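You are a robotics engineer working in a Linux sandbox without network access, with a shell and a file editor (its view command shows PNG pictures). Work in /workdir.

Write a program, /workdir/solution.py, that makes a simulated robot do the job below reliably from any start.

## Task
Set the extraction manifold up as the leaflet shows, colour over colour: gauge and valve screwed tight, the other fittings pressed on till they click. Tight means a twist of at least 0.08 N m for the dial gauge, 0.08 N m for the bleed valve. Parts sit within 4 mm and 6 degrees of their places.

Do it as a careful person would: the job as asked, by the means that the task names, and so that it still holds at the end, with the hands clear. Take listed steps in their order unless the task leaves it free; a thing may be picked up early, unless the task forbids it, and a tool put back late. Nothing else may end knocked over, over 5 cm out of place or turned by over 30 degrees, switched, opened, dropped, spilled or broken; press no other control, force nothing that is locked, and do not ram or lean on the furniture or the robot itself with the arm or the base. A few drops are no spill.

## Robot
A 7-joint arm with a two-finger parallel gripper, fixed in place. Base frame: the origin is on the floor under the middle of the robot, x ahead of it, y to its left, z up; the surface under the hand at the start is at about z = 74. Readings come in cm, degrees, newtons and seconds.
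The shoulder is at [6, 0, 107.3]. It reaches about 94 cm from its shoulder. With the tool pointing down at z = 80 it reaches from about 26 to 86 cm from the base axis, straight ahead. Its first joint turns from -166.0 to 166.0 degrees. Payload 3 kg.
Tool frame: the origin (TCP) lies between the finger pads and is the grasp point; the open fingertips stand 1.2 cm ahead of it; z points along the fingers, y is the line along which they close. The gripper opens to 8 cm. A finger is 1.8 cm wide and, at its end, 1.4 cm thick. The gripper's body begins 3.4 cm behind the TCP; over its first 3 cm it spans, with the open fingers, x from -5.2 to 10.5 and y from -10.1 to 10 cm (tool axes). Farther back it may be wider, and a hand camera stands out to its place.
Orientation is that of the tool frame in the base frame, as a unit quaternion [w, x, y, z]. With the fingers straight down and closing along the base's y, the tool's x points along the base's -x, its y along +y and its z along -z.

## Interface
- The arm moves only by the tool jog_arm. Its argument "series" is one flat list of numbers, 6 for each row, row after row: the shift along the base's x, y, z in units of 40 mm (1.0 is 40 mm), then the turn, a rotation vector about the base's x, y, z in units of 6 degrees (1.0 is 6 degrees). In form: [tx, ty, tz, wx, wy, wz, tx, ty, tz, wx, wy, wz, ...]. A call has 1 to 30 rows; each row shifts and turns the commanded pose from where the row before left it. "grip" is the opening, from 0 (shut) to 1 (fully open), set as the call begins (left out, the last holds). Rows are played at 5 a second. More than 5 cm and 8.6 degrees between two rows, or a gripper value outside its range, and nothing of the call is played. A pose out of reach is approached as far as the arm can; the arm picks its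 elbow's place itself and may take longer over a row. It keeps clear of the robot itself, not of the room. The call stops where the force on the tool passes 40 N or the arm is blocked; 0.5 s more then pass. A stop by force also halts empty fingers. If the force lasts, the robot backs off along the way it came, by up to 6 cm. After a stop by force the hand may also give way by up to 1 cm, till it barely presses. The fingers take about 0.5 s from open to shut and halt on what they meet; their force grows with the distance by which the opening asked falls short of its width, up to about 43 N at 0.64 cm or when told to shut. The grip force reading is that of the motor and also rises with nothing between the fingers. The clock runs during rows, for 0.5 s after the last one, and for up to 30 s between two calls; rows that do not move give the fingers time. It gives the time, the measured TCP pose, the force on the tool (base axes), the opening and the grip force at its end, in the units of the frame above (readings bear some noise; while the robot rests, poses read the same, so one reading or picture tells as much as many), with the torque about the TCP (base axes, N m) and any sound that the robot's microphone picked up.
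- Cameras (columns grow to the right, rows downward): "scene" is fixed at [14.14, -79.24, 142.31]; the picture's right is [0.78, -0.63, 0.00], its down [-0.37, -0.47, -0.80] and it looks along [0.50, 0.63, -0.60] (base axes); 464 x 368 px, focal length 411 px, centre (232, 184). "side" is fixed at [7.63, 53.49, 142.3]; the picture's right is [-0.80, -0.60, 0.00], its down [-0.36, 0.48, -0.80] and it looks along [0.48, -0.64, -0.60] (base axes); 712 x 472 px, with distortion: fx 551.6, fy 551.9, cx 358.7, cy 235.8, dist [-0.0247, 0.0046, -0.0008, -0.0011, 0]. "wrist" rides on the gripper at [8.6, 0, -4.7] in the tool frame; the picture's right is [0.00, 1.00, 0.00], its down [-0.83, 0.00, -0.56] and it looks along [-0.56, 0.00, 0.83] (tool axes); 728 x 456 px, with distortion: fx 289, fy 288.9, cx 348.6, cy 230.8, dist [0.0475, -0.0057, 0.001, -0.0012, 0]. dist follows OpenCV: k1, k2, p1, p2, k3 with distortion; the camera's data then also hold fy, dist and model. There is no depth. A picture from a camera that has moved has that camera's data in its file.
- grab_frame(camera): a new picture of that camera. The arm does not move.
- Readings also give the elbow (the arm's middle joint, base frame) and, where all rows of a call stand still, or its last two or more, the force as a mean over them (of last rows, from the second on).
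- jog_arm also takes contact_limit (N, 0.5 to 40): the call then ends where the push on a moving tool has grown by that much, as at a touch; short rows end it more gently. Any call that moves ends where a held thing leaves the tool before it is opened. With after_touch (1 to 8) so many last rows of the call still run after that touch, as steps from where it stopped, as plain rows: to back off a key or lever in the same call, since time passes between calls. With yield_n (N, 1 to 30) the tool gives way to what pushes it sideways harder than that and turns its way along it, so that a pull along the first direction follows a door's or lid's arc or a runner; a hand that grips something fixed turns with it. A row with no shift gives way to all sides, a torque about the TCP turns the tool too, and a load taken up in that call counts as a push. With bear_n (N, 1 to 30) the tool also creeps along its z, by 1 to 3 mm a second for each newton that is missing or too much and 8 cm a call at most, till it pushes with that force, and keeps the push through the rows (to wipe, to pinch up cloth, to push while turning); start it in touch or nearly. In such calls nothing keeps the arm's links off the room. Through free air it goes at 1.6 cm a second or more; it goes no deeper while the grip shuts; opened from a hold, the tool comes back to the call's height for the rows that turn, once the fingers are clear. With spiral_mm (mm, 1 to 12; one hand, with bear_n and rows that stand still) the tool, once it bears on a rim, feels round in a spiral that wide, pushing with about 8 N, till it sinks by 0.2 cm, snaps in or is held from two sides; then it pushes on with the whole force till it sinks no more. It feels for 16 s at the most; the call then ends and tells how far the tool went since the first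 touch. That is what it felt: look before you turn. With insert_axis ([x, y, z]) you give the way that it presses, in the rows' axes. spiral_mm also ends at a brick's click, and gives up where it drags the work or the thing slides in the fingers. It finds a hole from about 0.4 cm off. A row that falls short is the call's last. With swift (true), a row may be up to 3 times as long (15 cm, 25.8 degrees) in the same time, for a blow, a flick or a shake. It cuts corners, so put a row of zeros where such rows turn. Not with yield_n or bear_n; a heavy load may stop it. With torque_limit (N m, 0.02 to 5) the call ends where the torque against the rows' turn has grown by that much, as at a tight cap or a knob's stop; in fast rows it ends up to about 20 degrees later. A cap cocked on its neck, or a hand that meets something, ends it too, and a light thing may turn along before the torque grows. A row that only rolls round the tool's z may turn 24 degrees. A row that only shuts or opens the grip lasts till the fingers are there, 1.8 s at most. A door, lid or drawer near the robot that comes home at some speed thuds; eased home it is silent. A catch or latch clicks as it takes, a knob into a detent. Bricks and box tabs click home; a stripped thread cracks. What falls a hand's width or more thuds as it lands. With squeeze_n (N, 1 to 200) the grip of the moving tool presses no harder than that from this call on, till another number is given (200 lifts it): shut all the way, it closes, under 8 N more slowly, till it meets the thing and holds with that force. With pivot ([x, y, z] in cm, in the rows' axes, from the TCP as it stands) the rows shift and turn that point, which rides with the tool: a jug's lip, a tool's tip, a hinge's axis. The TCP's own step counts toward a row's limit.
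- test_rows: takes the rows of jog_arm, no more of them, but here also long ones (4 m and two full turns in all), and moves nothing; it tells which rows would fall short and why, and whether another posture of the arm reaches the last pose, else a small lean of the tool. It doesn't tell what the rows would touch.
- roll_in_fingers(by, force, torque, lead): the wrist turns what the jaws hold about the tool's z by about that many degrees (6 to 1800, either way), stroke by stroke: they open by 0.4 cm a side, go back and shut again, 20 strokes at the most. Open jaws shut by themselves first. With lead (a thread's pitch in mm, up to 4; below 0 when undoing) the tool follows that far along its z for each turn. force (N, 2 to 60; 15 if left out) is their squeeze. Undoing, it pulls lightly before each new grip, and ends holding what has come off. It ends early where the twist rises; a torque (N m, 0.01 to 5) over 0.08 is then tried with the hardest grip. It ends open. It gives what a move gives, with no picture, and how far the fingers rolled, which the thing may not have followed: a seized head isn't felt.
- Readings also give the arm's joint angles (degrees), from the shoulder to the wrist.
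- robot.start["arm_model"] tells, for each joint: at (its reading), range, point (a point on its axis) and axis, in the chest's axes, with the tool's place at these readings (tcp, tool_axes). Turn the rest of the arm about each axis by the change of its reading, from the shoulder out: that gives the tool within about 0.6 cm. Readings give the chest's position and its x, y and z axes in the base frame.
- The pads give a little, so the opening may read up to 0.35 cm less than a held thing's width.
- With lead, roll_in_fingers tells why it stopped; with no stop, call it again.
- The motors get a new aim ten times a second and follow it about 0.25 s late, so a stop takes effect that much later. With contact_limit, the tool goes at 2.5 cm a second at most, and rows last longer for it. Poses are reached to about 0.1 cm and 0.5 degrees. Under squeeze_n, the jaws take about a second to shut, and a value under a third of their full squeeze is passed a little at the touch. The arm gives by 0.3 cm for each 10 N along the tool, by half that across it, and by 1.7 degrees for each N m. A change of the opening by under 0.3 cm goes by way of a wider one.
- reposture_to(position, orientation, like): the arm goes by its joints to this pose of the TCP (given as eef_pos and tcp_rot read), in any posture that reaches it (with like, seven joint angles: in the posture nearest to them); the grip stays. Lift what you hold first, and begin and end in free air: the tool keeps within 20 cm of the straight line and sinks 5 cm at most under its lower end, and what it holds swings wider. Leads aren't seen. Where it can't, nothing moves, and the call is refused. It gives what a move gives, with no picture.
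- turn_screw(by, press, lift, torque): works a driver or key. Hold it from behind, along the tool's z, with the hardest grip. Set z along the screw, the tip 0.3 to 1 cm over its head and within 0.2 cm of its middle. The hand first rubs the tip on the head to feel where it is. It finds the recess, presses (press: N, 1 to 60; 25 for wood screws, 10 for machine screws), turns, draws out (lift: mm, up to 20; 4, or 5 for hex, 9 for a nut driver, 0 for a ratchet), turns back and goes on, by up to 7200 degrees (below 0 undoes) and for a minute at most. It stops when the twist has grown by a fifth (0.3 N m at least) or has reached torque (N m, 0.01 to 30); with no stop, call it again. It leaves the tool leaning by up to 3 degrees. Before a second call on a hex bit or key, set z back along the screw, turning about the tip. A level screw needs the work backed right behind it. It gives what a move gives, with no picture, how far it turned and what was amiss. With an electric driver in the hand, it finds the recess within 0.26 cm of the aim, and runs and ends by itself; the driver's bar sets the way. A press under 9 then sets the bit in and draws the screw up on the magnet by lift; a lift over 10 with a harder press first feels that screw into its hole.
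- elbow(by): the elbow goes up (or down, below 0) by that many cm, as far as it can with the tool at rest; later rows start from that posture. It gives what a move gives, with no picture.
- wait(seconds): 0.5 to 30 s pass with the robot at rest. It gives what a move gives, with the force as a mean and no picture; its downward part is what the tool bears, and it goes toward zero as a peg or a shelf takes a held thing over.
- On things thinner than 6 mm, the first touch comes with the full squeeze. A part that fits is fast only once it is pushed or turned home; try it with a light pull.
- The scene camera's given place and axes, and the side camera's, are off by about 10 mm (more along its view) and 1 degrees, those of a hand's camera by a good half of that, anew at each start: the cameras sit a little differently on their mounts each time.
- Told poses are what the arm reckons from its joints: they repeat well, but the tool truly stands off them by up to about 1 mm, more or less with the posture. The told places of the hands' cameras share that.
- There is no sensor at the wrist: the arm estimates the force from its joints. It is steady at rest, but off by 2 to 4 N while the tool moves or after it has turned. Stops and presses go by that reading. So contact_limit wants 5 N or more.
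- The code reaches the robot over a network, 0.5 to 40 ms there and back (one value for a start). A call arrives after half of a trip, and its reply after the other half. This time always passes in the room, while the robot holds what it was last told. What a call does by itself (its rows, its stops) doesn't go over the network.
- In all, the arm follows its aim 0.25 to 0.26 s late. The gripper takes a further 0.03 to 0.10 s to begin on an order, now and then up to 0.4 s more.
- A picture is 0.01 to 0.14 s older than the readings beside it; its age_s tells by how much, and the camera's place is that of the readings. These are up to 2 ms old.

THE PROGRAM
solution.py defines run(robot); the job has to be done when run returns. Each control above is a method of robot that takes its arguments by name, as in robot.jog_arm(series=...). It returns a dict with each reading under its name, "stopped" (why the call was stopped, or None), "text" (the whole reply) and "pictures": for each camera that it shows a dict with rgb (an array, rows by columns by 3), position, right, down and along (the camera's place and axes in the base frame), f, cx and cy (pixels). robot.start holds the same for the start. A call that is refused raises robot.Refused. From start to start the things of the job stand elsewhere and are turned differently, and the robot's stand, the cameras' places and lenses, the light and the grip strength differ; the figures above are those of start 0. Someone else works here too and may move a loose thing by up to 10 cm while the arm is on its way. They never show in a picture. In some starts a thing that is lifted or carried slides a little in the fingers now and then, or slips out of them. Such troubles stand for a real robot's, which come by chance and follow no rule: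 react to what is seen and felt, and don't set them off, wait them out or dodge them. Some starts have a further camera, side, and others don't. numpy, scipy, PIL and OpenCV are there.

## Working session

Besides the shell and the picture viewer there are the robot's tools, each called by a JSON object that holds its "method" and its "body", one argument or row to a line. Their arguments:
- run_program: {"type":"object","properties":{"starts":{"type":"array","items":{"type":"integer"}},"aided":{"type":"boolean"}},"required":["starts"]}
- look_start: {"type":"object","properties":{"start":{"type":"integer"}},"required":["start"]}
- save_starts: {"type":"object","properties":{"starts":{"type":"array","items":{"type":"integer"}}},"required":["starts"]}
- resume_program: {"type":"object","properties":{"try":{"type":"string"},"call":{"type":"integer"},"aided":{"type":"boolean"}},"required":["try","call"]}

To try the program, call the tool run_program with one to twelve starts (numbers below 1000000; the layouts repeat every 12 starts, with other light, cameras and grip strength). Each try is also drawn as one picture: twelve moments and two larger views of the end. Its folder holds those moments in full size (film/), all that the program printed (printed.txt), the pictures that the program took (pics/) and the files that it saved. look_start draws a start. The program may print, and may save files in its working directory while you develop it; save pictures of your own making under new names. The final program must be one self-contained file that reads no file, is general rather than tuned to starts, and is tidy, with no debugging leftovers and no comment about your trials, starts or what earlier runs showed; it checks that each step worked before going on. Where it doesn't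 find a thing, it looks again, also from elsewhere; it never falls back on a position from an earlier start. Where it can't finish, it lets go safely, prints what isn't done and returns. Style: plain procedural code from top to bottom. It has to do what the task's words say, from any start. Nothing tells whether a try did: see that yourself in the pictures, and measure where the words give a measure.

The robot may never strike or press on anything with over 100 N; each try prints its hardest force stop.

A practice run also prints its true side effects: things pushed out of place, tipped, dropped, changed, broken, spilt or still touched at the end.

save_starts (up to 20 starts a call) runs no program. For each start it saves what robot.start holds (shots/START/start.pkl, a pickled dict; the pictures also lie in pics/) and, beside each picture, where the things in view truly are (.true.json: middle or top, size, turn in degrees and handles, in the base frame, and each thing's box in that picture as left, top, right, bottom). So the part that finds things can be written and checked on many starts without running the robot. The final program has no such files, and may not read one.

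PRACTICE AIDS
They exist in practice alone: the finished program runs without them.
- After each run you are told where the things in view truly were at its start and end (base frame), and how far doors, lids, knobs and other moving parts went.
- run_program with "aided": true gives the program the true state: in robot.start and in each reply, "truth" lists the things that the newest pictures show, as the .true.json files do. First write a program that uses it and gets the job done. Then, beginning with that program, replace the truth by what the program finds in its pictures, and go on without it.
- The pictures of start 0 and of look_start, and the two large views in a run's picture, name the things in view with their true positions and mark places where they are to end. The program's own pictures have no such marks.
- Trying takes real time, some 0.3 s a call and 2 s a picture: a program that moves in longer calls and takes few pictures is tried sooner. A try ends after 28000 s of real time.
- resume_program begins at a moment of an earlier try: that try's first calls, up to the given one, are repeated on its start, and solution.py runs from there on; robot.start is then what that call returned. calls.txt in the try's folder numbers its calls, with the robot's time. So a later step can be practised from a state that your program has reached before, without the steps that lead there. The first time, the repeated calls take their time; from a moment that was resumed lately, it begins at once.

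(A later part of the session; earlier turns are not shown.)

```bash
cd /workdir && ls -la . src dev runs | head -120 && wc -l src/*.py && cat dev/mk.sh dev/lib.py
```

```text
.:
total 72
drwxr-xr-x  9 agent agent  4096 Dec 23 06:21 .
drwxr-xr-x 22 root  root   4096 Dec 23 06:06 ..
drwxr-xr-x  2 agent agent  4096 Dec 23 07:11 dev
drwxr-xr-x  2 agent agent  4096 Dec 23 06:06 pics
drwxr-xr-x 17 agent agent  4096 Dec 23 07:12 runs
drwxr-xr-x 34 agent agent  4096 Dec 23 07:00 shots
-rw-r--r--  1 agent agent 34863 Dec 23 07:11 solution.py
drwxr-xr-x  2 agent agent  4096 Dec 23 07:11 src
drwxr-xr-x  3 agent agent  4096 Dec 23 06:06 start0
drwxr-xr-x  2 agent agent  4096 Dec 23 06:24 v

dev:
total 116
drwxr-xr-x 2 agent agent  4096 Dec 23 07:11 .
drwxr-xr-x 9 agent agent  4096 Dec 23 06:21 ..
-rw-r--r-- 1 agent agent 15864 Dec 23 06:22 T0.pkl
-rw-r--r-- 1 agent agent  1003 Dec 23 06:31 a1.py
-rw-r--r-- 1 agent agent  1877 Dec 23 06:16 ba0.py
-rw-r--r-- 1 agent agent  1127 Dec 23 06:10 base.py
-rw-r--r-- 1 agent agent   605 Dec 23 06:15 chk.py
-rw-r--r-- 1 agent agent  1270 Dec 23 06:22 e1.py
-rw-r--r-- 1 agent agent  1034 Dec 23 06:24 e2.py
-rw-r--r-- 1 agent agent  1061 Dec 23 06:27 e3.py
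-rw-r--r-- 1 agent agent  2344 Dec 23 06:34 e4.py
-rw-r--r-- 1 agent agent  2708 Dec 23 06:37 e5.py
-rw-r--r-- 1 agent agent  2061 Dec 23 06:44 e6.py
-rw-r--r-- 1 agent agent   868 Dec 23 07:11 e7.py
-rw-r--r-- 1 agent agent  2311 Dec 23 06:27 exp_head.py
-rw-r--r-- 1 agent agent  2144 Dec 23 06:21 fit0.py
-rw-r--r-- 1 agent agent  1781 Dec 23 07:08 fit1.py
-rw-r--r-- 1 agent agent  2834 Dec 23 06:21 lib.py
-rwxr-xr-x 1 agent agent    57 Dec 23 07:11 mk.sh
-rw-r--r-- 1 agent agent   404 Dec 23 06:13 mos.py
-rw-r--r-- 1 agent agent   313 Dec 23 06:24 seeviews.py
-rw-r--r-- 1 agent agent  1896 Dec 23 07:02 t_search.py
-rw-r--r-- 1 agent agent  6627 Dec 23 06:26 tri.py
-rw-r--r-- 1 agent agent   478 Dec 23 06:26 tri2.py
-rw-r--r-- 1 agent agent   540 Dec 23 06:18 zoom.py

runs:
total 68
drwxr-xr-x 17 agent agent 4096 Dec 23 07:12 .
drwxr-xr-x  9 agent agent 4096 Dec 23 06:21 ..
drwxr-xr-x  3 agent agent 4096 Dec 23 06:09 002_start1
drwxr-xr-x  4 agent agent 4096 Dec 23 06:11 003_start0
drwxr-xr-x  4 agent agent 4096 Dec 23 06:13 004_start0
drwxr-xr-x  4 agent agent 4096 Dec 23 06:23 005_start0
drwxr-xr-x  4 agent agent 4096 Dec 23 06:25 006_start0
drwxr-xr-x  4 agent agent 4096 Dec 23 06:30 007_start0
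drwxr-xr-x  4 agent agent 4096 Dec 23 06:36 008_start0
drwxr-xr-x  4 agent agent 4096 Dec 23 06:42 009_start0
drwxr-xr-x  4 agent agent 4096 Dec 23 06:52 010_start0
drwxr-xr-x  4 agent agent 4096 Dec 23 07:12 012_start10
drwxr-xr-x  4 agent agent 4096 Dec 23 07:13 012_start13
drwxr-xr-x  4 agent agent 4096 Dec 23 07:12 012_start14
drwxr-xr-x  4 agent agent 4096 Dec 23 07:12 012_start15
drwxr-xr-x  4 agent agent 4096 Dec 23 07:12 012_start16
drwxr-xr-x  4 agent agent 4096 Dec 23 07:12 012_start18

src:
total 56
drwxr-xr-x 2 agent agent  4096 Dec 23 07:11 .
drwxr-xr-x 9 agent agent  4096 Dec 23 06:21 ..
-rw-r--r-- 1 agent agent   399 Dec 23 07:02 a_head.py
-rw-r--r-- 1 agent agent  4006 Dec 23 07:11 b_models.py
-rw-r--r-- 1 agent agent  3098 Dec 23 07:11 c_geom.py
-rw-r--r-- 1 agent agent 10863 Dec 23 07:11 d_fit.py
-rw-r--r-- 1 agent agent  4252 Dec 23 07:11 e_search.py
-rw-r--r-- 1 agent agent  6199 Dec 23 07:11 f_arm.py
-rw-r--r-- 1 agent agent  5178 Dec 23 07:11 g_look.py
   12 src/a_head.py
   80 src/b_models.py
   99 src/c_geom.py
  200 src/d_fit.py
   86 src/e_search.py
  146 src/f_arm.py
  121 src/g_look.py
  744 total
#!/bin/bash
cd /workdir; cat src/*.py "$@" > solution.py
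import glob, pickle, json, sys
_src=''.join(open(f).read() for f in sorted(glob.glob('/workdir/src/*.py')))
exec(compile(_src,'solution','exec'),globals())
np.set_printoptions(precision=3,suppress=True,linewidth=220)
def overlay(view,groups,k=2,crop=True,pad=15):
    im=np.clip(view.image[...,::-1]*1.15,0,255).astype(np.uint8)
    im=cv2.resize(im,None,fx=k,fy=k,interpolation=cv2.INTER_CUBIC); allp=[]
    for e in groups:
        if e.view is not view: continue
        px=project(view,apply(inverse(camera_of(view))@e.thing.pose,e.points)); err=edge_errors(e)[0]; allp.append(px)
        for p,r,t in zip(px,err,e.trust):
            c=(255,0,255) if t==0 else (0,255,0) if abs(r)<0.6 else (0,255,255) if abs(r)<1.2 else (0,0,255)
            cv2.circle(im,tuple(np.round(((p+.5)*k-.5)*16).astype(int)),16,c,-1,cv2.LINE_AA,4)
    if crop and allp:
        a=np.vstack(allp); x0,y0=np.maximum((a.min(0)-pad)*k,0).astype(int); x1,y1=((a.max(0)+pad)*k).astype(int); im=im[y0:y1,x0:x1]
    return np.ascontiguousarray(im[::-1,::-1])
def sheet(ims,fn,width=1500,labels=None):
    rows=[[]]; w=0
    for i,im in enumerate(ims):
        im=np.ascontiguousarray(im[:,:width])
        if labels: cv2.putText(im,str(labels[i]),(4,16),0,0.5,(0,255,255),1)
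        if w+im.shape[1]>width: rows.append([]); w=0
        rows[-1].append(im); w+=im.shape[1]
    out=[]
    for r in rows:
        h=max(i.shape[0] for i in r); c=np.zeros((h,width,3),np.uint8); x=0
        for i in r: c[:i.shape[0],x:x+i.shape[1]]=i; x+=i.shape[1]
        out.append(c)
    cv2.imwrite(fn,np.vstack(out))
def refine_dims(groups,name_filter=None):
    """least-squares change of each solid's dims, for each model"""
    acc={}
    for e in groups:
        err,by,_=edge_errors(e); g=by[:,:3]; key=e.thing.name.split(':')[0]
        for i in np.unique(e.owners):
            m=e.owners==i; s=e.thing.solids[i]; P=e.points[m]; G=g[m]
            a=(P[:,0]-s[1])/s[5]; b=(P[:,1]-s[2])/s[6]; t=(P[:,2]-s[3])/(s[4]-s[3])
            if s[0]==1: J=np.c_[G[:,0],G[:,1],G[:,2]*(1-t),G[:,2]*t,(G[:,0]*a+G[:,1]*b)/2,0*a]
            else: J=np.c_[G[:,0],G[:,1],G[:,2]*(1-t),G[:,2]*t,G[:,0]*a/2,G[:,1]*b/2]
            acc.setdefault((key,i),[s,[],[],[]]); A=acc[(key,i)]; A[1].append(J); A[2].append(err[m]); A[3].append(e.trust[m])
    for (key,i),(s,J,r,t) in acc.items():
        if name_filter and key not in name_filter: continue
        J=np.vstack(J); r=np.concatenate(r); t=np.concatenate(t); x=np.zeros(6)
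        for it in range(10):
            w=t/(1+((r+J@x)/0.7)**2)**2; x=-np.linalg.solve(J.T@(J*w[:,None])+np.eye(6)*10,J.T@(w*r))
        cur=np.r_[s[1:5],2*s[5],2*s[6]]
        print(f'{key:10s}{i:3d} {PAINTS[int(s[7])]:7s} n={len(r):4d} ok={(t>0).mean():.2f}',(cur+x).round(2),' d',x.round(2),' rms',np.sqrt((w*(r+J@x)**2).sum()/(w.sum()+1e-9)).round(2))
```

```bash
cd /workdir && cat src/a_head.py src/b_models.py src/c_geom.py
```

```text
"""Sets up the extraction manifold as its leaflet shows.

Lengths are in cm and angles in degrees. Every thing is described by a few boxes and
upright cylinders, whose outlines are fitted to the pictures of the wrist camera.
"""
from types import SimpleNamespace as Record

import cv2
import numpy as np
from scipy.ndimage import distance_transform_edt
from scipy.spatial.transform import Rotation

# ---------------------------------------------------------------- what the things look like

PAINT = dict(table=(92, 97, 100), white=(185, 185, 176), red=(160, 36, 32), yellow=(185, 155, 25),
             green=(32, 110, 55), blue=(40, 82, 165), brass=(125, 90, 18), grey=(105, 110, 116),
             black=(36, 36, 37), shade=(60, 62, 58), steel=(112, 114, 118), tray=(106, 111, 116),
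             label=(170, 145, 25), colour=(100, 100, 70), finger=(0, 0, 0), glass=(0, 0, 0))
PAINTS = list(PAINT)
RGB = np.array(list(PAINT.values()), float)
COLOURS = ("red", "yellow", "green", "blue")


def box(x, y, z0, z1, length, width, paint, fit=1):
    """An upright box. With fit=0 it hides things and is in the way, but its edges are not looked for."""
    return [0, x, y, z0, z1, length / 2, width / 2, PAINTS.index(paint), fit]


def rod(x, y, z0, z1, diameter, paint, fit=1):
    return [1, x, y, z0, z1, diameter / 2, diameter / 2, PAINTS.index(paint), fit]


def spot(x, y, z, diameter, paint, fit=1):
    return rod(x, y, z, z + 0.01, diameter, paint, fit)


def frame(z0, z1, length, width, bar, paint, fit=1):
    return ([box(0, j * (width - bar) / 2, z0, z1, length, bar, paint, fit) for j in (-1, 1)]
            + [box(i * (length - bar) / 2, 0, z0, z1, bar, width - 2 * bar, paint, fit) for i in (-1, 1)])


# A thing's x runs along its length, to the right as the leaflet shows it; y points to its back.
ROW_Y = -2.0
ROW_X = dict(zip(COLOURS, (-4.8, -1.6, 1.6, 4.8)))
CORNERS = ((-1, -1), (1, -1), (1, 1), (-1, 1))

TANK = frame(0, 11.4, 21.0, 10.5, 0.85, "glass", 0) + [box(5.5, -5.26, 1.8, 3.0, 6.95, 0.02, "label")]
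TANK += [spot(8.8 * i, 3.6 * j, 0.04, 1.44, "black") for i, j in CORNERS]

RACK = [box(0, 0, 0, 0.3, 18.7, 8.2, "white"), box(0, -0.08, 4.2, 4.65, 16.0, 7.0, "white"),
        box(0, -2, 0.4, 1.1, 13.0, 2.8, "white", 0), box(0, 1.35, 4.65, 9.75, 4.4, 0.9, "white")]
RACK += [rod(7.3 * i, 2.8 * j, 0.4, 4.2, 0.8, "white", 0) for i, j in CORNERS]
RACK += [spot(x, -0.38, 4.68, 0.95, c) for c, x in ROW_X.items()]
RACK += [spot(x, ROW_Y, 4.65, 1.75, "shade") for x in ROW_X.values()]

GASKET = frame(0.6, 1.05, 21.8, 11.3, 1.3, "black") + frame(0, 0.6, 21.8, 11.3, 0.3, "black")

LID = [box(0, 0, 2.65, 3.77, 21.38, 10.88, "white"), box(-1.1, 1.0, 3.8, 6.0, 3.2, 1.0, "white", 0)]
LID += [rod(8.9 * i, 3.65 * j, 0, 2.6, 0.9, "white", 0) for i, j in CORNERS]
LID += [spot(x, -4.2, 3.81, 0.95, c) for c, x in ROW_X.items()]
LID += [rod(x, ROW_Y, 3.8, 4.6, 1.41, c) for c, x in ROW_X.items()]
LID += [rod(x, ROW_Y, 3.8, 4.6, 1.41, "grey") for x in (-8.0, 8.0)]
LID += [rod(-7.2, 2.8, 3.8, 4.6, 1.85, "brass"), rod(3.4, 2.8, 3.8, 4.6, 1.65, "brass"),
        rod(8.4, 2.8, 3.8, 4.6, 1.55, "brass")]

TRAY = [box(0, 0, 0, 2.0, 21.6, 10.0, "tray")]
STAND = [box(0, 0, 0, 3.1, 18.05, 9.05, "tray")]
LEAFLET = [box(0, 0.1, 0, 30.0, 42.0, 0.2, "white")]
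LEAFLET_LEAN = 28

# The small parts have their origin at their lower tip.
GAUGE = [rod(0, 0, 0, 1.8, 1.0, "brass", 0), rod(0, 0, 1.77, 3.75, 4.07, "black"), spot(0, 0, 3.8, 3.7, "white")]
VALVE = [rod(0, 0, 0, 0.8, 0.8, "brass"), rod(0, 0, 0.8, 2.1, 1.2, "brass"), rod(0, 0, 2.1, 3.3, 2.4, "brass")]
NIPPLE = [rod(0, 0, 0, 0.75, 0.6, "brass"), rod(0, 0, 0.75, 1.75, 1.5, "steel"), rod(0, 0, 1.75, 4.3, 0.85, "steel")]
STOPPER = [rod(0, 0, 0, 0.7, 0.4, "black"), rod(0, 0, 0.7, 2.3, 1.22, "black")]


def stopcock(colour):
    return [rod(0, 0, 0, 0.7, 0.4, "steel", 0), rod(0, 0, 0.7, 2.98, 1.15, "steel", 0),
            rod(0, 0, 2.98, 3.79, 1.18, colour), box(0, -1.34, 1.02, 2.95, 0.4, 0.5, colour),
            box(0, -0.15, 1.6, 2.35, 0.75, 1.9, colour, 0)]


def tube(colour):
    return [rod(0, 0, 6.3, 7.87, 1.58, colour), spot(0, 0, 7.87, 1.58, "shade", 0), rod(0, 0, 0, 8.6, 1.6, "glass", 0)]


def cartridge(colour):
    return [rod(0, 0, 0, 0.8, 0.4, "white"), rod(0, 0, 0.8, 4.57, 1.5, "white"), rod(0, 0, 4.57, 6.14, 1.5, colour),
            rod(0, 0, 6.14, 6.8, 1.5, "white"), rod(0, 0, 6.8, 7.0, 2.1, "white")]


# ---------------------------------------------------------------- poses and cameras

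DOWN = np.diag([-1.0, 1.0, -1.0])
UP = np.array([0.0, 0.0, 1.0])


def turn(axis, degrees):
    return Rotation.from_euler(axis, degrees, degrees=True).as_matrix()


def pose(p=(0, 0, 0), rot=np.eye(3)):
    m = np.eye(4)
    m[:3, :3], m[:3, 3] = rot, p
    return m


def flat_pose(x, y, z, yaw=0.0):
    return pose((x, y, z), turn("z", yaw))


def raised(m, height):
    return pose((0, 0, height)) @ m


def step_pose(six):
    return pose(six[:3], Rotation.from_rotvec(six[3:], degrees=True).as_matrix())


def difference(a, b):
    """Shift and turn that lead from pose a to pose b, in a's axes."""
    m = inverse(a) @ b
    return np.r_[m[:3, 3], Rotation.from_matrix(m[:3, :3]).as_rotvec(degrees=True)]


def inverse(m):
    return pose(-m[:3, :3].T @ m[:3, 3], m[:3, :3].T)


def apply(m, points):
    return np.asarray(points, float) @ m[:3, :3].T + m[:3, 3]


def yaw_of(m):
    return np.degrees(np.arctan2(m[1, 0], m[0, 0]))


def tilt_of(m):
    return np.degrees(np.arccos(np.clip(m[2, 2], -1, 1)))


def wrap(degrees):
    return (degrees + 180) % 360 - 180


def project(view, points):
    """Pixels of points that are given in the camera's axes."""
    depth = np.maximum(points[..., 2], 0.5)
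    x, y = np.clip(points[..., 0] / depth, -1.8, 1.8), np.clip(points[..., 1] / depth, -1.8, 1.8)
    k1, k2, p1, p2, k3 = view.dist
    r2 = x * x + y * y
    scale = 1 + r2 * (k1 + r2 * (k2 + r2 * k3))
    u = x * scale + 2 * p1 * x * y + p2 * (r2 + 2 * x * x)
    v = y * scale + 2 * p2 * x * y + p1 * (r2 + 2 * y * y)
    return np.stack([u * view.focal[0] + view.centre[0], v * view.focal[1] + view.centre[1]], -1)


def sample(image, pixels):
    pixels = pixels.astype(np.float32)
    return cv2.remap(image, pixels[..., 0], pixels[..., 1], cv2.INTER_LINEAR, borderMode=cv2.BORDER_CONSTANT)


# The wrist camera as its place in the tool's frame is told; rig holds what the calibration adds.
TOLD_MOUNT = pose((8.58, 0.02, -4.68), turn("y", -34.25) @ turn("z", 90))
rig = Record(correction=np.eye(4), gain=None, view=None)


def make_view(picture, opening):
    """A picture with its camera's data, toned so that the bench always has the same grey."""
    axes = Rotation.from_matrix(np.c_[picture["right"], picture["down"], picture["along"]]).as_matrix()
    image = cv2.GaussianBlur(picture["rgb"].astype(np.float32), (0, 0), 0.7)
    if rig.gain is None:
        rig.gain = (RGB[0] / np.median(image[:len(image) * 2 // 3], (0, 1))).astype(np.float32)
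    return Record(image=image * rig.gain, told=pose(picture["position"], axes), offset=np.eye(4), opening=opening,
                  focal=(picture["f"], picture.get("fy", picture["f"])), centre=(picture["cx"], picture["cy"]),
                  dist=np.array(picture.get("dist", np.zeros(5)), float))


def camera_of(view):
    return view.told @ rig.correction @ view.offset


def tool_of(view):
    return view.told @ inverse(TOLD_MOUNT)


def pixels_of(view, points):
    return project(view, apply(inverse(camera_of(view)), points))
```

```bash
cd /workdir && cat src/d_fit.py src/e_search.py
```

```text
# ---------------------------------------------------------------- fitting outlines to pictures

def make_thing(name, solids, where=None, slack=None):
    """slack: how far the pose may differ from where it is expected (three shifts, three turns).
    base: the thing that it rests on or in, if that is not the bench."""
    return Record(name=name, solids=np.array(solids, float), pose=where, slack=slack, base=None)


def corners_of(thing):
    """The eight corners of the box round each solid, in the base frame."""
    return apply(thing.pose, [[(x + i * hx, y + j * hy, z) for i, j in CORNERS for z in (z0, z1)]
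                              for _, x, y, z0, z1, hx, hy, _, _ in thing.solids])


def fingers_in(view):
    half = view.opening / 2
    solids = []
    for side in (-1, 1):
        solids += [box(0, side * (half + 0.7), -1.2, 1.35, 2.1, 1.6, "finger", 0),
                   box(0, side * (half + 1.3), -2.4, -0.4, 2.3, 2.3, "finger", 0),
                   box(0, side * (half + 1.7), -4.5, -2.4, 2.5, 2.6, "finger", 0)]
    return make_thing("fingers", solids, tool_of(view))


def cast(things, eye, rays):
    """For each ray the distance, the paint and the upward facing of the first solid that it meets."""
    best = np.full(len(rays), np.inf)
    paint, top = np.zeros(len(rays), int), np.ones(len(rays), bool)
    for thing in things:
        s = thing.solids[thing.solids[:, 7] != PAINTS.index("glass")]
        o = apply(inverse(thing.pose), eye)
        d = rays @ thing.pose[:3, :3] + 1e-12
        dx, dy, dz = d[:, :1], d[:, 1:2], d[:, 2:]
        ox, oy = o[0] - s[:, 1], o[1] - s[:, 2]
        z0, z1 = (s[:, 3] - o[2]) / dz, (s[:, 4] - o[2]) / dz
        x0, x1, y0, y1 = (-s[:, 5] - ox) / dx, (s[:, 5] - ox) / dx, (-s[:, 6] - oy) / dy, (s[:, 6] - oy) / dy
        a, b = dx * dx + dy * dy, dx * ox + dy * oy
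        square = b * b - a * (ox * ox + oy * oy - s[:, 5] ** 2)
        root = np.sqrt(np.maximum(square, 0))
        is_rod = s[:, 0] == 1
        enter = np.where(is_rod, (-b - root) / a, np.maximum(np.minimum(x0, x1), np.minimum(y0, y1)))
        leave = np.where(is_rod, (-b + root) / a, np.minimum(np.maximum(x0, x1), np.maximum(y0, y1)))
        near = np.maximum(enter, np.minimum(z0, z1))
        near[(near >= np.minimum(leave, np.maximum(z0, z1))) | (near < 0)] = np.inf
        first = near.argmin(1)
        rows = np.arange(len(rays))
        closer = near[rows, first] < best
        best[closer] = near[rows, first][closer]
        paint[closer] = s[first, 7][closer]
        top[closer] = (near[rows, first] > enter[rows, first])[closer]
    return best, paint, top


def outline(solids, eye, spacing):
    """Points and directions along the edges of the solids, with each point's solid."""
    points, directions, owners = [], [], []

    def line(a, b, owner):
        n = int(np.clip(np.linalg.norm(b - a) / spacing, 0, 30))
        points.append(a + np.outer((np.arange(n) + 0.5) / max(n, 1), b - a))
        directions.append(np.tile((b - a) / np.linalg.norm(b - a), (n, 1)))
        owners.append(np.full(n, owner))

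    for i, (is_rod, x, y, z0, z1, hx, hy, _, fit) in enumerate(solids):
        if not fit:
            continue
        levels = (z0, z1) if z1 - z0 > 0.05 else (z1,)
        if is_rod:
            n = int(np.clip(2 * np.pi * hx / spacing, 12, 48))
            c, s = np.cos(np.arange(n) * 2 * np.pi / n), np.sin(np.arange(n) * 2 * np.pi / n)
            for z in levels:
                points.append(np.c_[x + hx * c, y + hx * s, np.full(n, z)])
                directions.append(np.c_[-s, c, np.zeros(n)])
                owners.append(np.full(n, i))
            away = np.hypot(eye[0] - x, eye[1] - y)
            angles = np.arctan2(eye[1] - y, eye[0] - x) + np.array([-1, 1]) * np.arccos(min(1, hx / (away + 1e-9)))
            uprights = np.c_[x + hx * np.cos(angles), y + hx * np.sin(angles)]
        else:
            uprights = np.array(CORNERS) * (hx, hy) + (x, y)
            for z in levels:
                for k in range(4):
                    line(np.r_[uprights[k - 1], z], np.r_[uprights[k], z], i)
        for corner in uprights:
            line(np.r_[corner, z0], np.r_[corner, z1], i)
    return np.vstack(points), np.vstack(directions), np.concatenate(owners)


def visible_edges(view, thing, scene):
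    """The points of the thing's outline that the view shows, and the change of colour across each."""
    camera = camera_of(view)
    to_camera = inverse(camera) @ thing.pose
    eye = inverse(to_camera)[:3, 3]
    points, directions, owners = outline(thing.solids, eye, 4 * np.linalg.norm(eye) / view.focal[0])
    seen = apply(to_camera, points)
    pixels = project(view, seen)
    size = np.array(view.image.shape[1::-1])
    keep = (seen[:, 2] > 3) & (pixels > 6).all(1) & (pixels < size - 7).all(1)
    points, directions, owners, seen = points[keep], directions[keep], owners[keep], seen[keep]
    distance = np.linalg.norm(seen, axis=1)
    rays = seen / distance[:, None]
    along = directions @ to_camera[:3, :3].T
    across = np.cross(rays, along)
    across /= np.linalg.norm(across, axis=1, keepdims=True) + 1e-9
    probes = np.vstack([rays + across * k / view.focal[0] for k in (-2.2, -0.3, 0.3, 2.2)])
    others = [other for other in scene if other is not thing and other.pose is not None]
    depth, paint, top = (a.reshape(4, -1) for a in cast(
        [thing, fingers_in(view)] + others, camera[:3, 3], probes @ camera[:3, :3].T))
    colour = RGB[paint] * np.where(top, 1.0, 0.8)[..., None]
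    change = colour[2] - colour[1]
    keep = (abs(np.minimum(depth[1], depth[2]) - distance) < 0.4) & (np.linalg.norm(change, axis=1) > 12)
    keep &= (paint[0] == paint[1]) & (paint[2] == paint[3]) & (paint != PAINTS.index("finger")).all(0)
    keep &= (paint[1] != paint[2]) | (paint[1] == PAINTS.index("tray"))
    pixels = project(view, seen)
    tangent = project(view, seen + 0.01 * along) - pixels
    normal = np.c_[-tangent[:, 1], tangent[:, 0]] / (np.linalg.norm(tangent, axis=1, keepdims=True) + 1e-12)
    normal *= np.sign(((project(view, seen + 0.01 * across) - pixels) * normal).sum(1, keepdims=True))
    return Record(view=view, thing=thing, points=points[keep], normal=normal[keep], change=change[keep],
                  owners=owners[keep], found=pixels[keep])


def search_edges(edges, reach):
    """Looks across each edge point, up to reach pixels either way, for its change of colour."""
    view, normal = edges.view, edges.normal
    pixels = edges.found
    steps = np.arange(-reach - 1.5, reach + 1.6, 0.5)
    line = pixels[:, None] + steps[None, :, None] * normal[:, None]
    tangent = np.c_[normal[:, 1], -normal[:, 0]][:, None]
    profile = sum(sample(view.image, line + k * tangent) for k in (-1, 0, 1)) / 3
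    slope = profile[:, 4:] - profile[:, :-4]
    contrast = np.linalg.norm(edges.change, axis=1)
    match = (slope * edges.change[:, None]).sum(2) / contrast[:, None]
    match = np.maximum(match, 0) ** 2 / (np.linalg.norm(slope, axis=2) + 1e-6)
    offsets = steps[2:-2]
    peak = (match[:, 1:-1] >= match[:, :-2]) & (match[:, 1:-1] > match[:, 2:])
    merit = np.minimum(match[:, 1:-1], contrast[:, None]) * peak * np.exp(-0.5 * (offsets[1:-1] / reach) ** 2)
    k, rows = merit.argmax(1) + 1, np.arange(len(pixels))
    before, at, after = match[rows, k - 1], match[rows, k], match[rows, k + 1]
    shift = offsets[k] + 0.25 * np.clip((before - after) / (before - 2 * at + after - 1e-9), -1, 1)
    edges.found = pixels + shift[:, None] * normal
    edges.trust = (merit.max(1) > 0) * (at > 3 + 0.1 * contrast) * np.clip(at / 25, 0.2, 1)


def edge_errors(edges):
    """Pixels by which each edge point is off, and their change with the thing's and the camera's pose."""
    view = edges.view
    to_camera = inverse(camera_of(view)) @ edges.thing.pose
    seen = apply(to_camera, edges.points)
    error = ((project(view, seen) - edges.found) * edges.normal).sum(1)
    push = np.c_[edges.normal, -(edges.normal * seen[:, :2]).sum(1) / seen[:, 2]] * view.focal[0] / seen[:, 2:]
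    own = push @ to_camera[:3, :3]
    return (error, np.c_[own, np.radians(np.cross(edges.points, own))],
            -np.c_[push, np.radians(np.cross(seen, push))])


def fit(things, views, scene=(), reaches=(8, 5, 3, 2), calibrate=False):
    """Moves the things till their outlines lie on the pictures; with calibrate, the camera's mount too."""
    scene = list(things) + [other for other in scene if all(other is not thing for thing in things)]
    expected = [thing.pose for thing in things]
    slack = [thing.slack for thing in things]
    if calibrate:
        slack += [(2, 2, 2, 2, 2, 2)] + [(0.03, 0.03, 0.03, 0.05, 0.05, 0.05)] * len(views)
    prior = np.diag(1 / np.array(slack, float).ravel() ** 2)
    for reach in reaches:
        groups = [(i, j, visible_edges(view, thing, scene))
                  for i, thing in enumerate(things) for j, view in enumerate(views)]
        groups = [group for group in groups if len(group[2].points) > 3]
        for _, _, edges in groups:
            search_edges(edges, reach)
        for _ in range(4):
            state = [difference(a, thing.pose) for a, thing in zip(expected, things)]
            if calibrate:
                state += [difference(np.eye(4), m) for m in [rig.correction] + [view.offset for view in views]]
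            normal, pull = prior.copy(), -prior @ np.ravel(state)
            for i, j, edges in groups:
                error, by_thing, by_camera = edge_errors(edges)
                blocks = [i, len(things), len(things) + 1 + j] if calibrate else [i]
                columns = np.ravel([range(6 * b, 6 * b + 6) for b in blocks])
                slopes = np.hstack([by_thing, by_camera, by_camera][:len(blocks)])
                weight = edges.trust / (1 + (error / (0.3 * reach)) ** 2) ** 2
                normal[np.ix_(columns, columns)] += slopes.T @ (slopes * weight[:, None])
                pull[columns] -= slopes.T @ (weight * error)
            steps = [step_pose(six) for six in np.linalg.solve(normal, pull).reshape(-1, 6)]
            for thing, step in zip(things, steps):
                thing.pose = thing.pose @ step
            if calibrate:
                rig.correction = rig.correction @ steps[len(things)]
                for view, step in zip(views, steps[len(things) + 1:]):
                    view.offset = view.offset @ step
    return [edges for _, _, edges in groups]


def support_of(edges):
    """The share of the edge points that were found in place, in the direction where it is smallest."""
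    error, slopes, _ = edge_errors(edges)
    telling = slopes[:, :3] ** 2
    good = (abs(error) < 1.2) & (edges.trust > 0)
    spare = 0.05 * telling.sum() + 3 * telling.max()
    return min((telling[good].sum(0) + spare * good.mean()) / (telling.sum(0) + spare)) * min(1, good.sum() / 15)


# ---------------------------------------------------------------- searching a picture for a thing

CELL = 0.4


def ramp(values, low, high):
    return np.clip((values - low) / (high - low), 0, 1)


def likeness(view, paint):
    """For each pixel of the view, how much it looks like the paint (0 to 1)."""
    if paint == "colour":
        return np.max([likeness(view, colour) for colour in COLOURS], 0)
    tone = np.log((view.image + 10) / (RGB[0] + 10)).astype(np.float32)
    light = tone.mean(2)
    hue = tone - light[..., None]
    strength = np.linalg.norm(hue, axis=2)
    if paint == "white":
        return ramp(light, 0.1, 0.45) * ramp(strength, 0.35, 0.2)
    if paint in ("black", "shade"):
        return ramp(light, 0.1, -0.6) * ramp(strength, 0.35, 0.2)
    wanted = np.log((np.array(PAINT[paint]) + 10) / (RGB[0] + 10))
    wanted = (wanted - wanted.mean()).astype(np.float32)
    wanted /= np.linalg.norm(wanted)
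    return ramp(strength, 0.1, 0.45) * ramp(hue @ wanted / (strength + 1e-6), 0.75, 0.92)


def marks_of(things):
    """For each telling paint of the things: points that have it, and points close by that have not."""
    eye = np.array([0.0, -25.0, 45.0])
    across, up = np.meshgrid(np.arange(-0.55, 0.55, 0.004), np.arange(0.3, 1.15, 0.004))
    rays = np.stack([across, up, -np.ones_like(up)], -1).reshape(-1, 3)
    rays /= np.linalg.norm(rays, axis=1, keepdims=True)
    depth, paints, _ = cast(things, eye, rays)
    marks = []
    for paint in set(PAINTS[k] for k in paints) - {"table", "tray", "grey", "steel"}:
        has = paints == PAINTS.index(paint)
        within = distance_transform_edt(has.reshape(up.shape)).ravel()
        gap, nearest = distance_transform_edt(~has.reshape(up.shape), return_indices=True)
        points = eye + rays * depth.reshape(up.shape)[tuple(nearest)].reshape(-1, 1)
        groups = points[(within >= min(2, within.max())) & (within < 5)], points[abs(gap.ravel() - 3.5) < 1]
        marks.append([paint] + [group[np.random.RandomState(0).permutation(len(group))[:24]] for group in groups])
    return marks


def uncovered(view, things):
    """1 for the pixels that none of the things covers, else 0."""
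    mask = np.ones(view.image.shape[:2], np.float32)
    for thing in things:
        for solid, corners in zip(thing.solids, corners_of(thing)):
            if PAINTS[int(solid[7])] != "glass":
                cv2.fillConvexPoly(mask, cv2.convexHull(np.round(pixels_of(view, corners)).astype(np.int32)), 0)
    return mask


def search(view, marks, level, area, yaws, mask, most=3):
    """The flat poses at this level that suit the marks best, each with its score (1 at the most)."""
    rim = int(max(np.hypot(*outer[:, :2].T).max() for _, _, outer in marks) / CELL) + 4
    xs, ys = (np.arange(low - rim * CELL, high + rim * CELL, CELL) for low, high in zip(*area))
    ground = np.stack(np.meshgrid(xs, ys, [0.0], indexing="ij"), -1)[:, :, 0]
    layers, pixels, terms = {}, {}, []
    for paint, inner, outer in marks:
        looks = likeness(view, paint) * mask
        for points, sign in ((inner, 1), (outer, -1)):
            for point in points:
                z = round(2 * point[2]) / 2
                if z not in pixels:
                    pixels[z] = pixels_of(view, ground + (0, 0, level + z))
                if (paint, z) not in layers:
                    layers[paint, z] = cv2.GaussianBlur(sample(looks, pixels[z]), (0, 0), 0.6)
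                terms.append((point, layers[paint, z], np.float32(sign / len(points) / len(marks))))
    nx, ny = len(xs) - 2 * rim, len(ys) - 2 * rim
    best, best_yaw = np.full((nx, ny), -1.0), np.zeros((nx, ny))
    for yaw in yaws:
        shifts = np.round(apply(flat_pose(0, 0, 0, yaw), [term[0] for term in terms]) / CELL).astype(int) + rim
        score = sum(weight * layer[i:i + nx, j:j + ny] for (i, j, _), (_, layer, weight) in zip(shifts, terms))
        best_yaw[score > best] = yaw
        best = np.maximum(best, score)
    found = []
    for _ in range(most):
        i, j = np.unravel_index(best.argmax(), best.shape)
        found.append((best[i, j], flat_pose(xs[rim + i], ys[rim + j], level, best_yaw[i, j])))
        best[max(i - 4, 0):i + 5, max(j - 4, 0):j + 5] = -1
    return found
```

```bash
cd /workdir && cat src/f_arm.py src/g_look.py dev/e7.py
```

```text
# ---------------------------------------------------------------- moving the arm

SHOULDER = np.array([6.0, 0.0, 107.3])
REST = [[0.0] * 6]
arm = Record(robot=None, pose=None, aim=None, opening=8.0, told="", held=None, hold=None, grasp=None)
world = Record(things=[], level=74.0)


class Trouble(Exception):
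    """A step did not go as it should."""


def note(reply):
    w, x, y, z = reply["tcp_rot"]
    arm.pose = pose(reply["eef_pos"], Rotation.from_quat([x, y, z, w]).as_matrix())
    arm.opening, arm.told = reply["grip_width"], reply.get("text", "")
    if arm.held:
        arm.held.pose = arm.pose @ arm.hold
    return reply


def rows_between(a, b, pace):
    shift = b[:3, 3] - a[:3, 3]
    twist = Rotation.from_matrix(b[:3, :3] @ a[:3, :3].T).as_rotvec(degrees=True)
    n = int(max(1, np.ceil(np.linalg.norm(shift) / pace), np.ceil(np.linalg.norm(twist) / 7)))
    return [[*shift / 4 / n, *twist / 6 / n]] * n


def move(*targets, pace=4.0, **options):
    """Moves the tool through the poses, pace cm a row. Tells whether a contact limit ended the move."""
    rows = sum((rows_between(a, b, pace) + REST for a, b in zip((arm.aim,) + targets, targets)), [])
    stopped = None
    while rows and not stopped:
        stopped = note(arm.robot.jog_arm(series=np.ravel(rows[:30]).tolist(), **options))["stopped"]
        rows = rows[30:]
    lag = difference(targets[-1], arm.pose)
    if stopped or np.linalg.norm(lag[:3]) > 1:
        arm.aim = arm.pose
    else:
        arm.aim = targets[-1] @ step_pose(lag * (0 if "contact_limit" in options else 0.3))
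    if arm.held and arm.opening < arm.grasp.width - 0.45:
        lost, arm.held = arm.held, None
        raise Trouble(f"the {lost.name} slipped out of the fingers")
    if stopped and "contact_limit" not in options:
        raise Trouble(f"the arm was {stopped}")
    return bool(stopped)


def set_fingers(opening, squeeze=200):
    note(arm.robot.jog_arm(series=REST[0] * 2, grip=opening / 8, squeeze_n=squeeze))


def hand_pose(point, yaw=0, lean=0):
    """A tool pose in a thing's frame. At yaw 0 the camera is at the thing's front and the fingers close
    along its length; lean lowers the camera's side."""
    return pose(point, turn("z", 90 + yaw) @ turn("y", -lean) @ DOWN)


def heading(tool):
    """The hand's turn about the vertical; 0 with its camera toward the robot."""
    turned = np.arctan2(-tool[0, 1], tool[1, 1]) - np.arctan2(tool[1, 3], tool[0, 3])
    return wrap(np.degrees(turned) - 45) + 45


def overreach(tool):
    """By how much the wrist would be too far from the shoulder."""
    wrist = tool[:3, 3] - 20.7 * tool[:3, 2] - SHOULDER
    along = wrist @ tool[:3, 2]
    return np.hypot(along, np.linalg.norm(wrist - along * tool[:3, 2]) - 8.8) - 70.8


def within_reach(tool):
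    """The pose, drawn toward the robot as far as need be."""
    while overreach(tool) > 0 and np.hypot(*tool[:2, 3]) > 40:
        tool = pose(np.r_[-0.5 * tool[:2, 3] / np.hypot(*tool[:2, 3]), 0]) @ tool
    return tool


def block(x, y, z, step):
    axes = [np.linspace(low, high, int(np.ceil((high - low) / step)) + 1) for low, high in (x, y, z)]
    return np.stack(np.meshgrid(*axes), -1).reshape(-1, 3)


HAND = np.vstack([block((-5.2, 3.4), (-10.1, 10.1), (-11, -3.4), 1.1), block((3.4, 10.6), (-3, 3), (-11, -3.4), 1.1),
                  block((-7, 7), (-7, 7), (-27, -11), 3.5)])


def finger_points(opening):
    half = opening / 2
    finger = np.vstack([block((-0.9, 0.9), (half, half + 1.4), (0, 1.2), 0.45),
                        block((-1, 1), (half, half + 1.7), (-1, -0.4), 0.5),
                        block((-1.1, 1.1), (half + 0.3, half + 2.6), (-3.4, -1.6), 0.6)])
    return np.vstack([finger, finger * (1, -1, 1)])


def gap(points, things):
    """The smallest distance from the points to the bench or to one of the things."""
    least = points[:, 2].min() - world.level
    for thing in things:
        if np.linalg.norm(points.mean(0) - thing.pose[:3, 3]) < 60:
            p, s = apply(inverse(thing.pose), points)[:, None], thing.solids
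            dx, dy = abs(p[..., 0] - s[:, 1]), abs(p[..., 1] - s[:, 2])
            side = np.where(s[:, 0] == 1, np.hypot(dx, dy) - s[:, 5], np.maximum(dx - s[:, 5], dy - s[:, 6]))
            least = min(least, np.maximum(side, np.maximum(s[:, 3] - p[..., 2], p[..., 2] - s[:, 4])).min())
    return least


def others(*left_out):
    return [thing for thing in world.things if thing.pose is not None and all(thing is not x for x in left_out)]


def room_at(tool, opening, part):
    """How much room there is to spare with the tool at this pose: below 0 it is too tight or too far."""
    if not -110 < heading(tool) < 195:
        return -20
    reach = -max(overreach(tool), overreach(raised(tool, 9)))
    if reach < -0.5:
        return 3 * reach
    return min(3 * reach, gap(apply(tool, HAND), others(part)) - 0.8,
               gap(apply(tool, finger_points(opening)), others(part)))


def aloft(tool):
    """The pose at the height where the hand and what it holds pass over everything on the bench."""
    points = np.vstack([HAND, finger_points(8)])
    if arm.held:
        points = np.vstack([points, *corners_of(make_thing("load", arm.held.solids, arm.hold))])
    tops = [corners_of(thing)[..., 2].max() for thing in others(arm.held) if thing.name != "leaflet"]
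    top = max(tops + [world.level + 11.5])
    return raised(tool, top + 2.5 - apply(tool, points)[:, 2].min())


def travel(target, **options):
    """Goes to the target over the top of everything."""
    height = max(aloft(arm.aim)[2, 3], aloft(target)[2, 3])
    start, end = (within_reach(raised(m, max(0, height - m[2, 3]))) for m in (arm.aim, target))
    if np.linalg.norm(start[:2, 3] - end[:2, 3]) < 1 and np.linalg.norm(difference(arm.aim, target)[3:]) < 8:
        move(target, pace=2.5, **options)
        return
    swing = heading(end) - heading(start)
    halfway = pose((start[:3, 3] + end[:3, 3]) / 2, turn("z", swing / 2) @ start[:3, :3])
    move(*[start] * int(start[2, 3] > arm.aim[2, 3] + 0.1), *[halfway] * int(abs(swing) > 130), end, **options)
    if np.linalg.norm(end[:3, 3] - target[:3, 3]) > 0.05:
        move(target, pace=2.5)


# ---------------------------------------------------------------- finding things

ON_BENCH = (1, 1, 0.1, 0.15, 0.15, 4)
BORNE_OUT = 0.45
FRONT = flat_pose(0, 0, 0, -90)
OUTLOOKS = [pose((x, y, z), DOWN) for x, y, z in
            ((46, -24, 105), (58, 10, 105), (38, 10, 104), (62, -28, 105), (34, -34, 104), (48, -6, 112))]


def look():
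    picture = arm.robot.grab_frame(camera="wrist")["pictures"]["wrist"]
    rig.view = make_view(picture, arm.opening)
    if arm.held:
        arm.held.pose = tool_of(rig.view) @ arm.hold
    return rig.view


def look_from(tool, **options):
    travel(within_reach(tool), **options)
    return look()


def riders(thing):
    """Everything that rests on or in the thing, directly or not."""
    direct = [other for other in world.things if other.base is thing]
    return direct + [rider for other in direct for rider in riders(other)]


def put(thing, where):
    """Gives the thing a new pose; what rests on it goes along."""
    shift = where if thing.pose is None else where @ inverse(thing.pose)
    for rider in riders(thing):
        rider.pose = where @ rider.slot if rider.pose is None else shift @ rider.pose
    thing.pose = where


def contents(thing):
    """The parts that stand in a tray or stand: they say more about its place than its own grey edges."""
    return riders(thing) if thing.name in ("tray", "stand") else []


def solids_of(thing):
    rows = [thing.solids]
    for part in contents(thing):
        rows.append(part.solids + np.r_[0, part.slot[:3, 3], part.slot[2, 3], 0, 0, 0, 0])
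    return np.vstack(rows)


def fitted(thing, view, where, slack=None, reaches=(8, 5, 3, 2)):
    """The thing's pose near where, as the picture shows it, and how well the picture bears that out."""
    trial = make_thing(thing.name, solids_of(thing), where, slack or thing.slack)
    groups = fit([trial], [view], others(thing, *contents(thing)), reaches)
    return trial.pose, support_of(groups[0]) if groups else 0


def seen(thing, view, slack=None):
    """Tells whether the picture shows the thing about where it is expected, and refines its pose."""
    where, support = fitted(thing, view, thing.pose, slack)
    if support > BORNE_OUT:
        put(thing, where)
    return support > BORNE_OUT


def candidates(thing, view, tilt=np.eye(4)):
    """The places in the picture where the thing may stand, facing the robot more or less."""
    camera = camera_of(view)
    ahead = camera[:2, 3] + 22 * camera[:2, 2] / max(np.linalg.norm(camera[:2, 2]), 0.3)
    area = np.maximum(ahead - 36, (24, -60)), np.minimum(ahead + 36, (100, 45))
    level = world.level if thing.base is None else thing.pose[2, 3]
    group = [base_of(thing)] + riders(base_of(thing))
    mask = uncovered(view, [fingers_in(view)] + others(*group))
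    marks = marks_of([make_thing(thing.name, solids_of(thing), tilt)])
    return [(score, where @ tilt) for score, where in search(view, marks, level, area, range(-165, -14, 3), mask)]


def base_of(thing):
    return base_of(thing.base) if thing.base else thing


def spotted(thing, view):
    """Searches the whole picture for the thing. What it rests on is taken to have moved with it."""
    fits = [fitted(thing, view, where, reaches=(6, 4, 3, 2)) for score, where in candidates(thing, view) if score > 0.2]
    where, support = max(fits, key=lambda result: result[1], default=(None, 0))
    if support > BORNE_OUT:
        base = base_of(thing)
        put(base, where if base is thing else where @ inverse(thing.pose) @ base.pose)
    return support > BORNE_OUT


def search_bench(thing):
    """Looks for the thing from one place after another, the nearest first."""
    near = arm.aim if thing.pose is None else thing.pose @ pose((0, -12, 0))
    for outlook in sorted(OUTLOOKS, key=lambda m: np.linalg.norm(m[:2, 3] - near[:2, 3])):
        if spotted(thing, look_from(raised(outlook, max(0, aloft(outlook)[2, 3] - outlook[2, 3])))):
            return
    raise Trouble(f"the {thing.name} is nowhere to be seen")


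def aimed_at(point, yaw, lean, distance):
    """The tool pose, in a thing's frame, from which the camera looks at this point."""
    camera = hand_pose((0, 0, 0), yaw, lean) @ TOLD_MOUNT
    return hand_pose(np.subtract(point, camera[:3, 3] + distance * camera[:3, 2]), yaw, lean)


def calibrated(lid, first_view):
    """Finds where the camera really sits on the hand, from pictures of the lid taken from several sides."""
    views, start = [first_view], lid.pose
    lid.slack = (2, 2, 0.5, 0.3, 0.3, 4)
    for yaw, lean, distance in ((0, 0, 26), (-55, 12, 23), (0, 22, 25), (55, -5, 21), (100, -20, 21), (90, 15, 23)):
        view = look_from(start @ aimed_at((0, -1, 3.8), yaw, lean, distance))
        where, support = fitted(lid, view, lid.pose, (1, 1, 1, 1, 1, 2), (16, 10, 6, 3, 2))
        if support < BORNE_OUT:
            return False
        view.offset = inverse(camera_of(view)) @ lid.pose @ inverse(where) @ camera_of(view)
        views.append(view)
        fit([lid], views, reaches=(3, 2), calibrate=True)
    lid.slack = ON_BENCH
    world.level = lid.pose[2, 3]
    return all(np.linalg.norm(view.offset[:3, 3]) < 0.15 for view in views)


import pickle
def run(robot):
    np.set_printoptions(precision=3,suppress=True,linewidth=200)
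    arm.robot=robot; note(robot.start); arm.aim=arm.pose
    lid=make_thing('lid',LID,None,ON_BENCH); world.things=[lid]
    make_view(robot.start['pictures']['wrist'],8); rig.gain=None
    global look
    look0=look; LOG=[]
    def look():
        v=look0(); LOG.append(v); return v
    v=look_from(OUTLOOKS[0]); print('spotted',spotted(lid,v),lid.pose[:3,3],yaw_of(lid.pose))
    print('calibrated',calibrated(lid,v),difference(np.eye(4),rig.correction),lid.pose[:3,3],yaw_of(lid.pose),tilt_of(lid.pose))
    print(np.array([difference(np.eye(4),v.offset) for v in LOG]))
    for k in (3,1,2): look_from(OUTLOOKS[k])
    for v in LOG: v.image=v.image.astype(np.float16)
    pickle.dump(([vars(v) for v in LOG],rig.correction,world.level,lid.pose),open('views.pkl','wb'))
```

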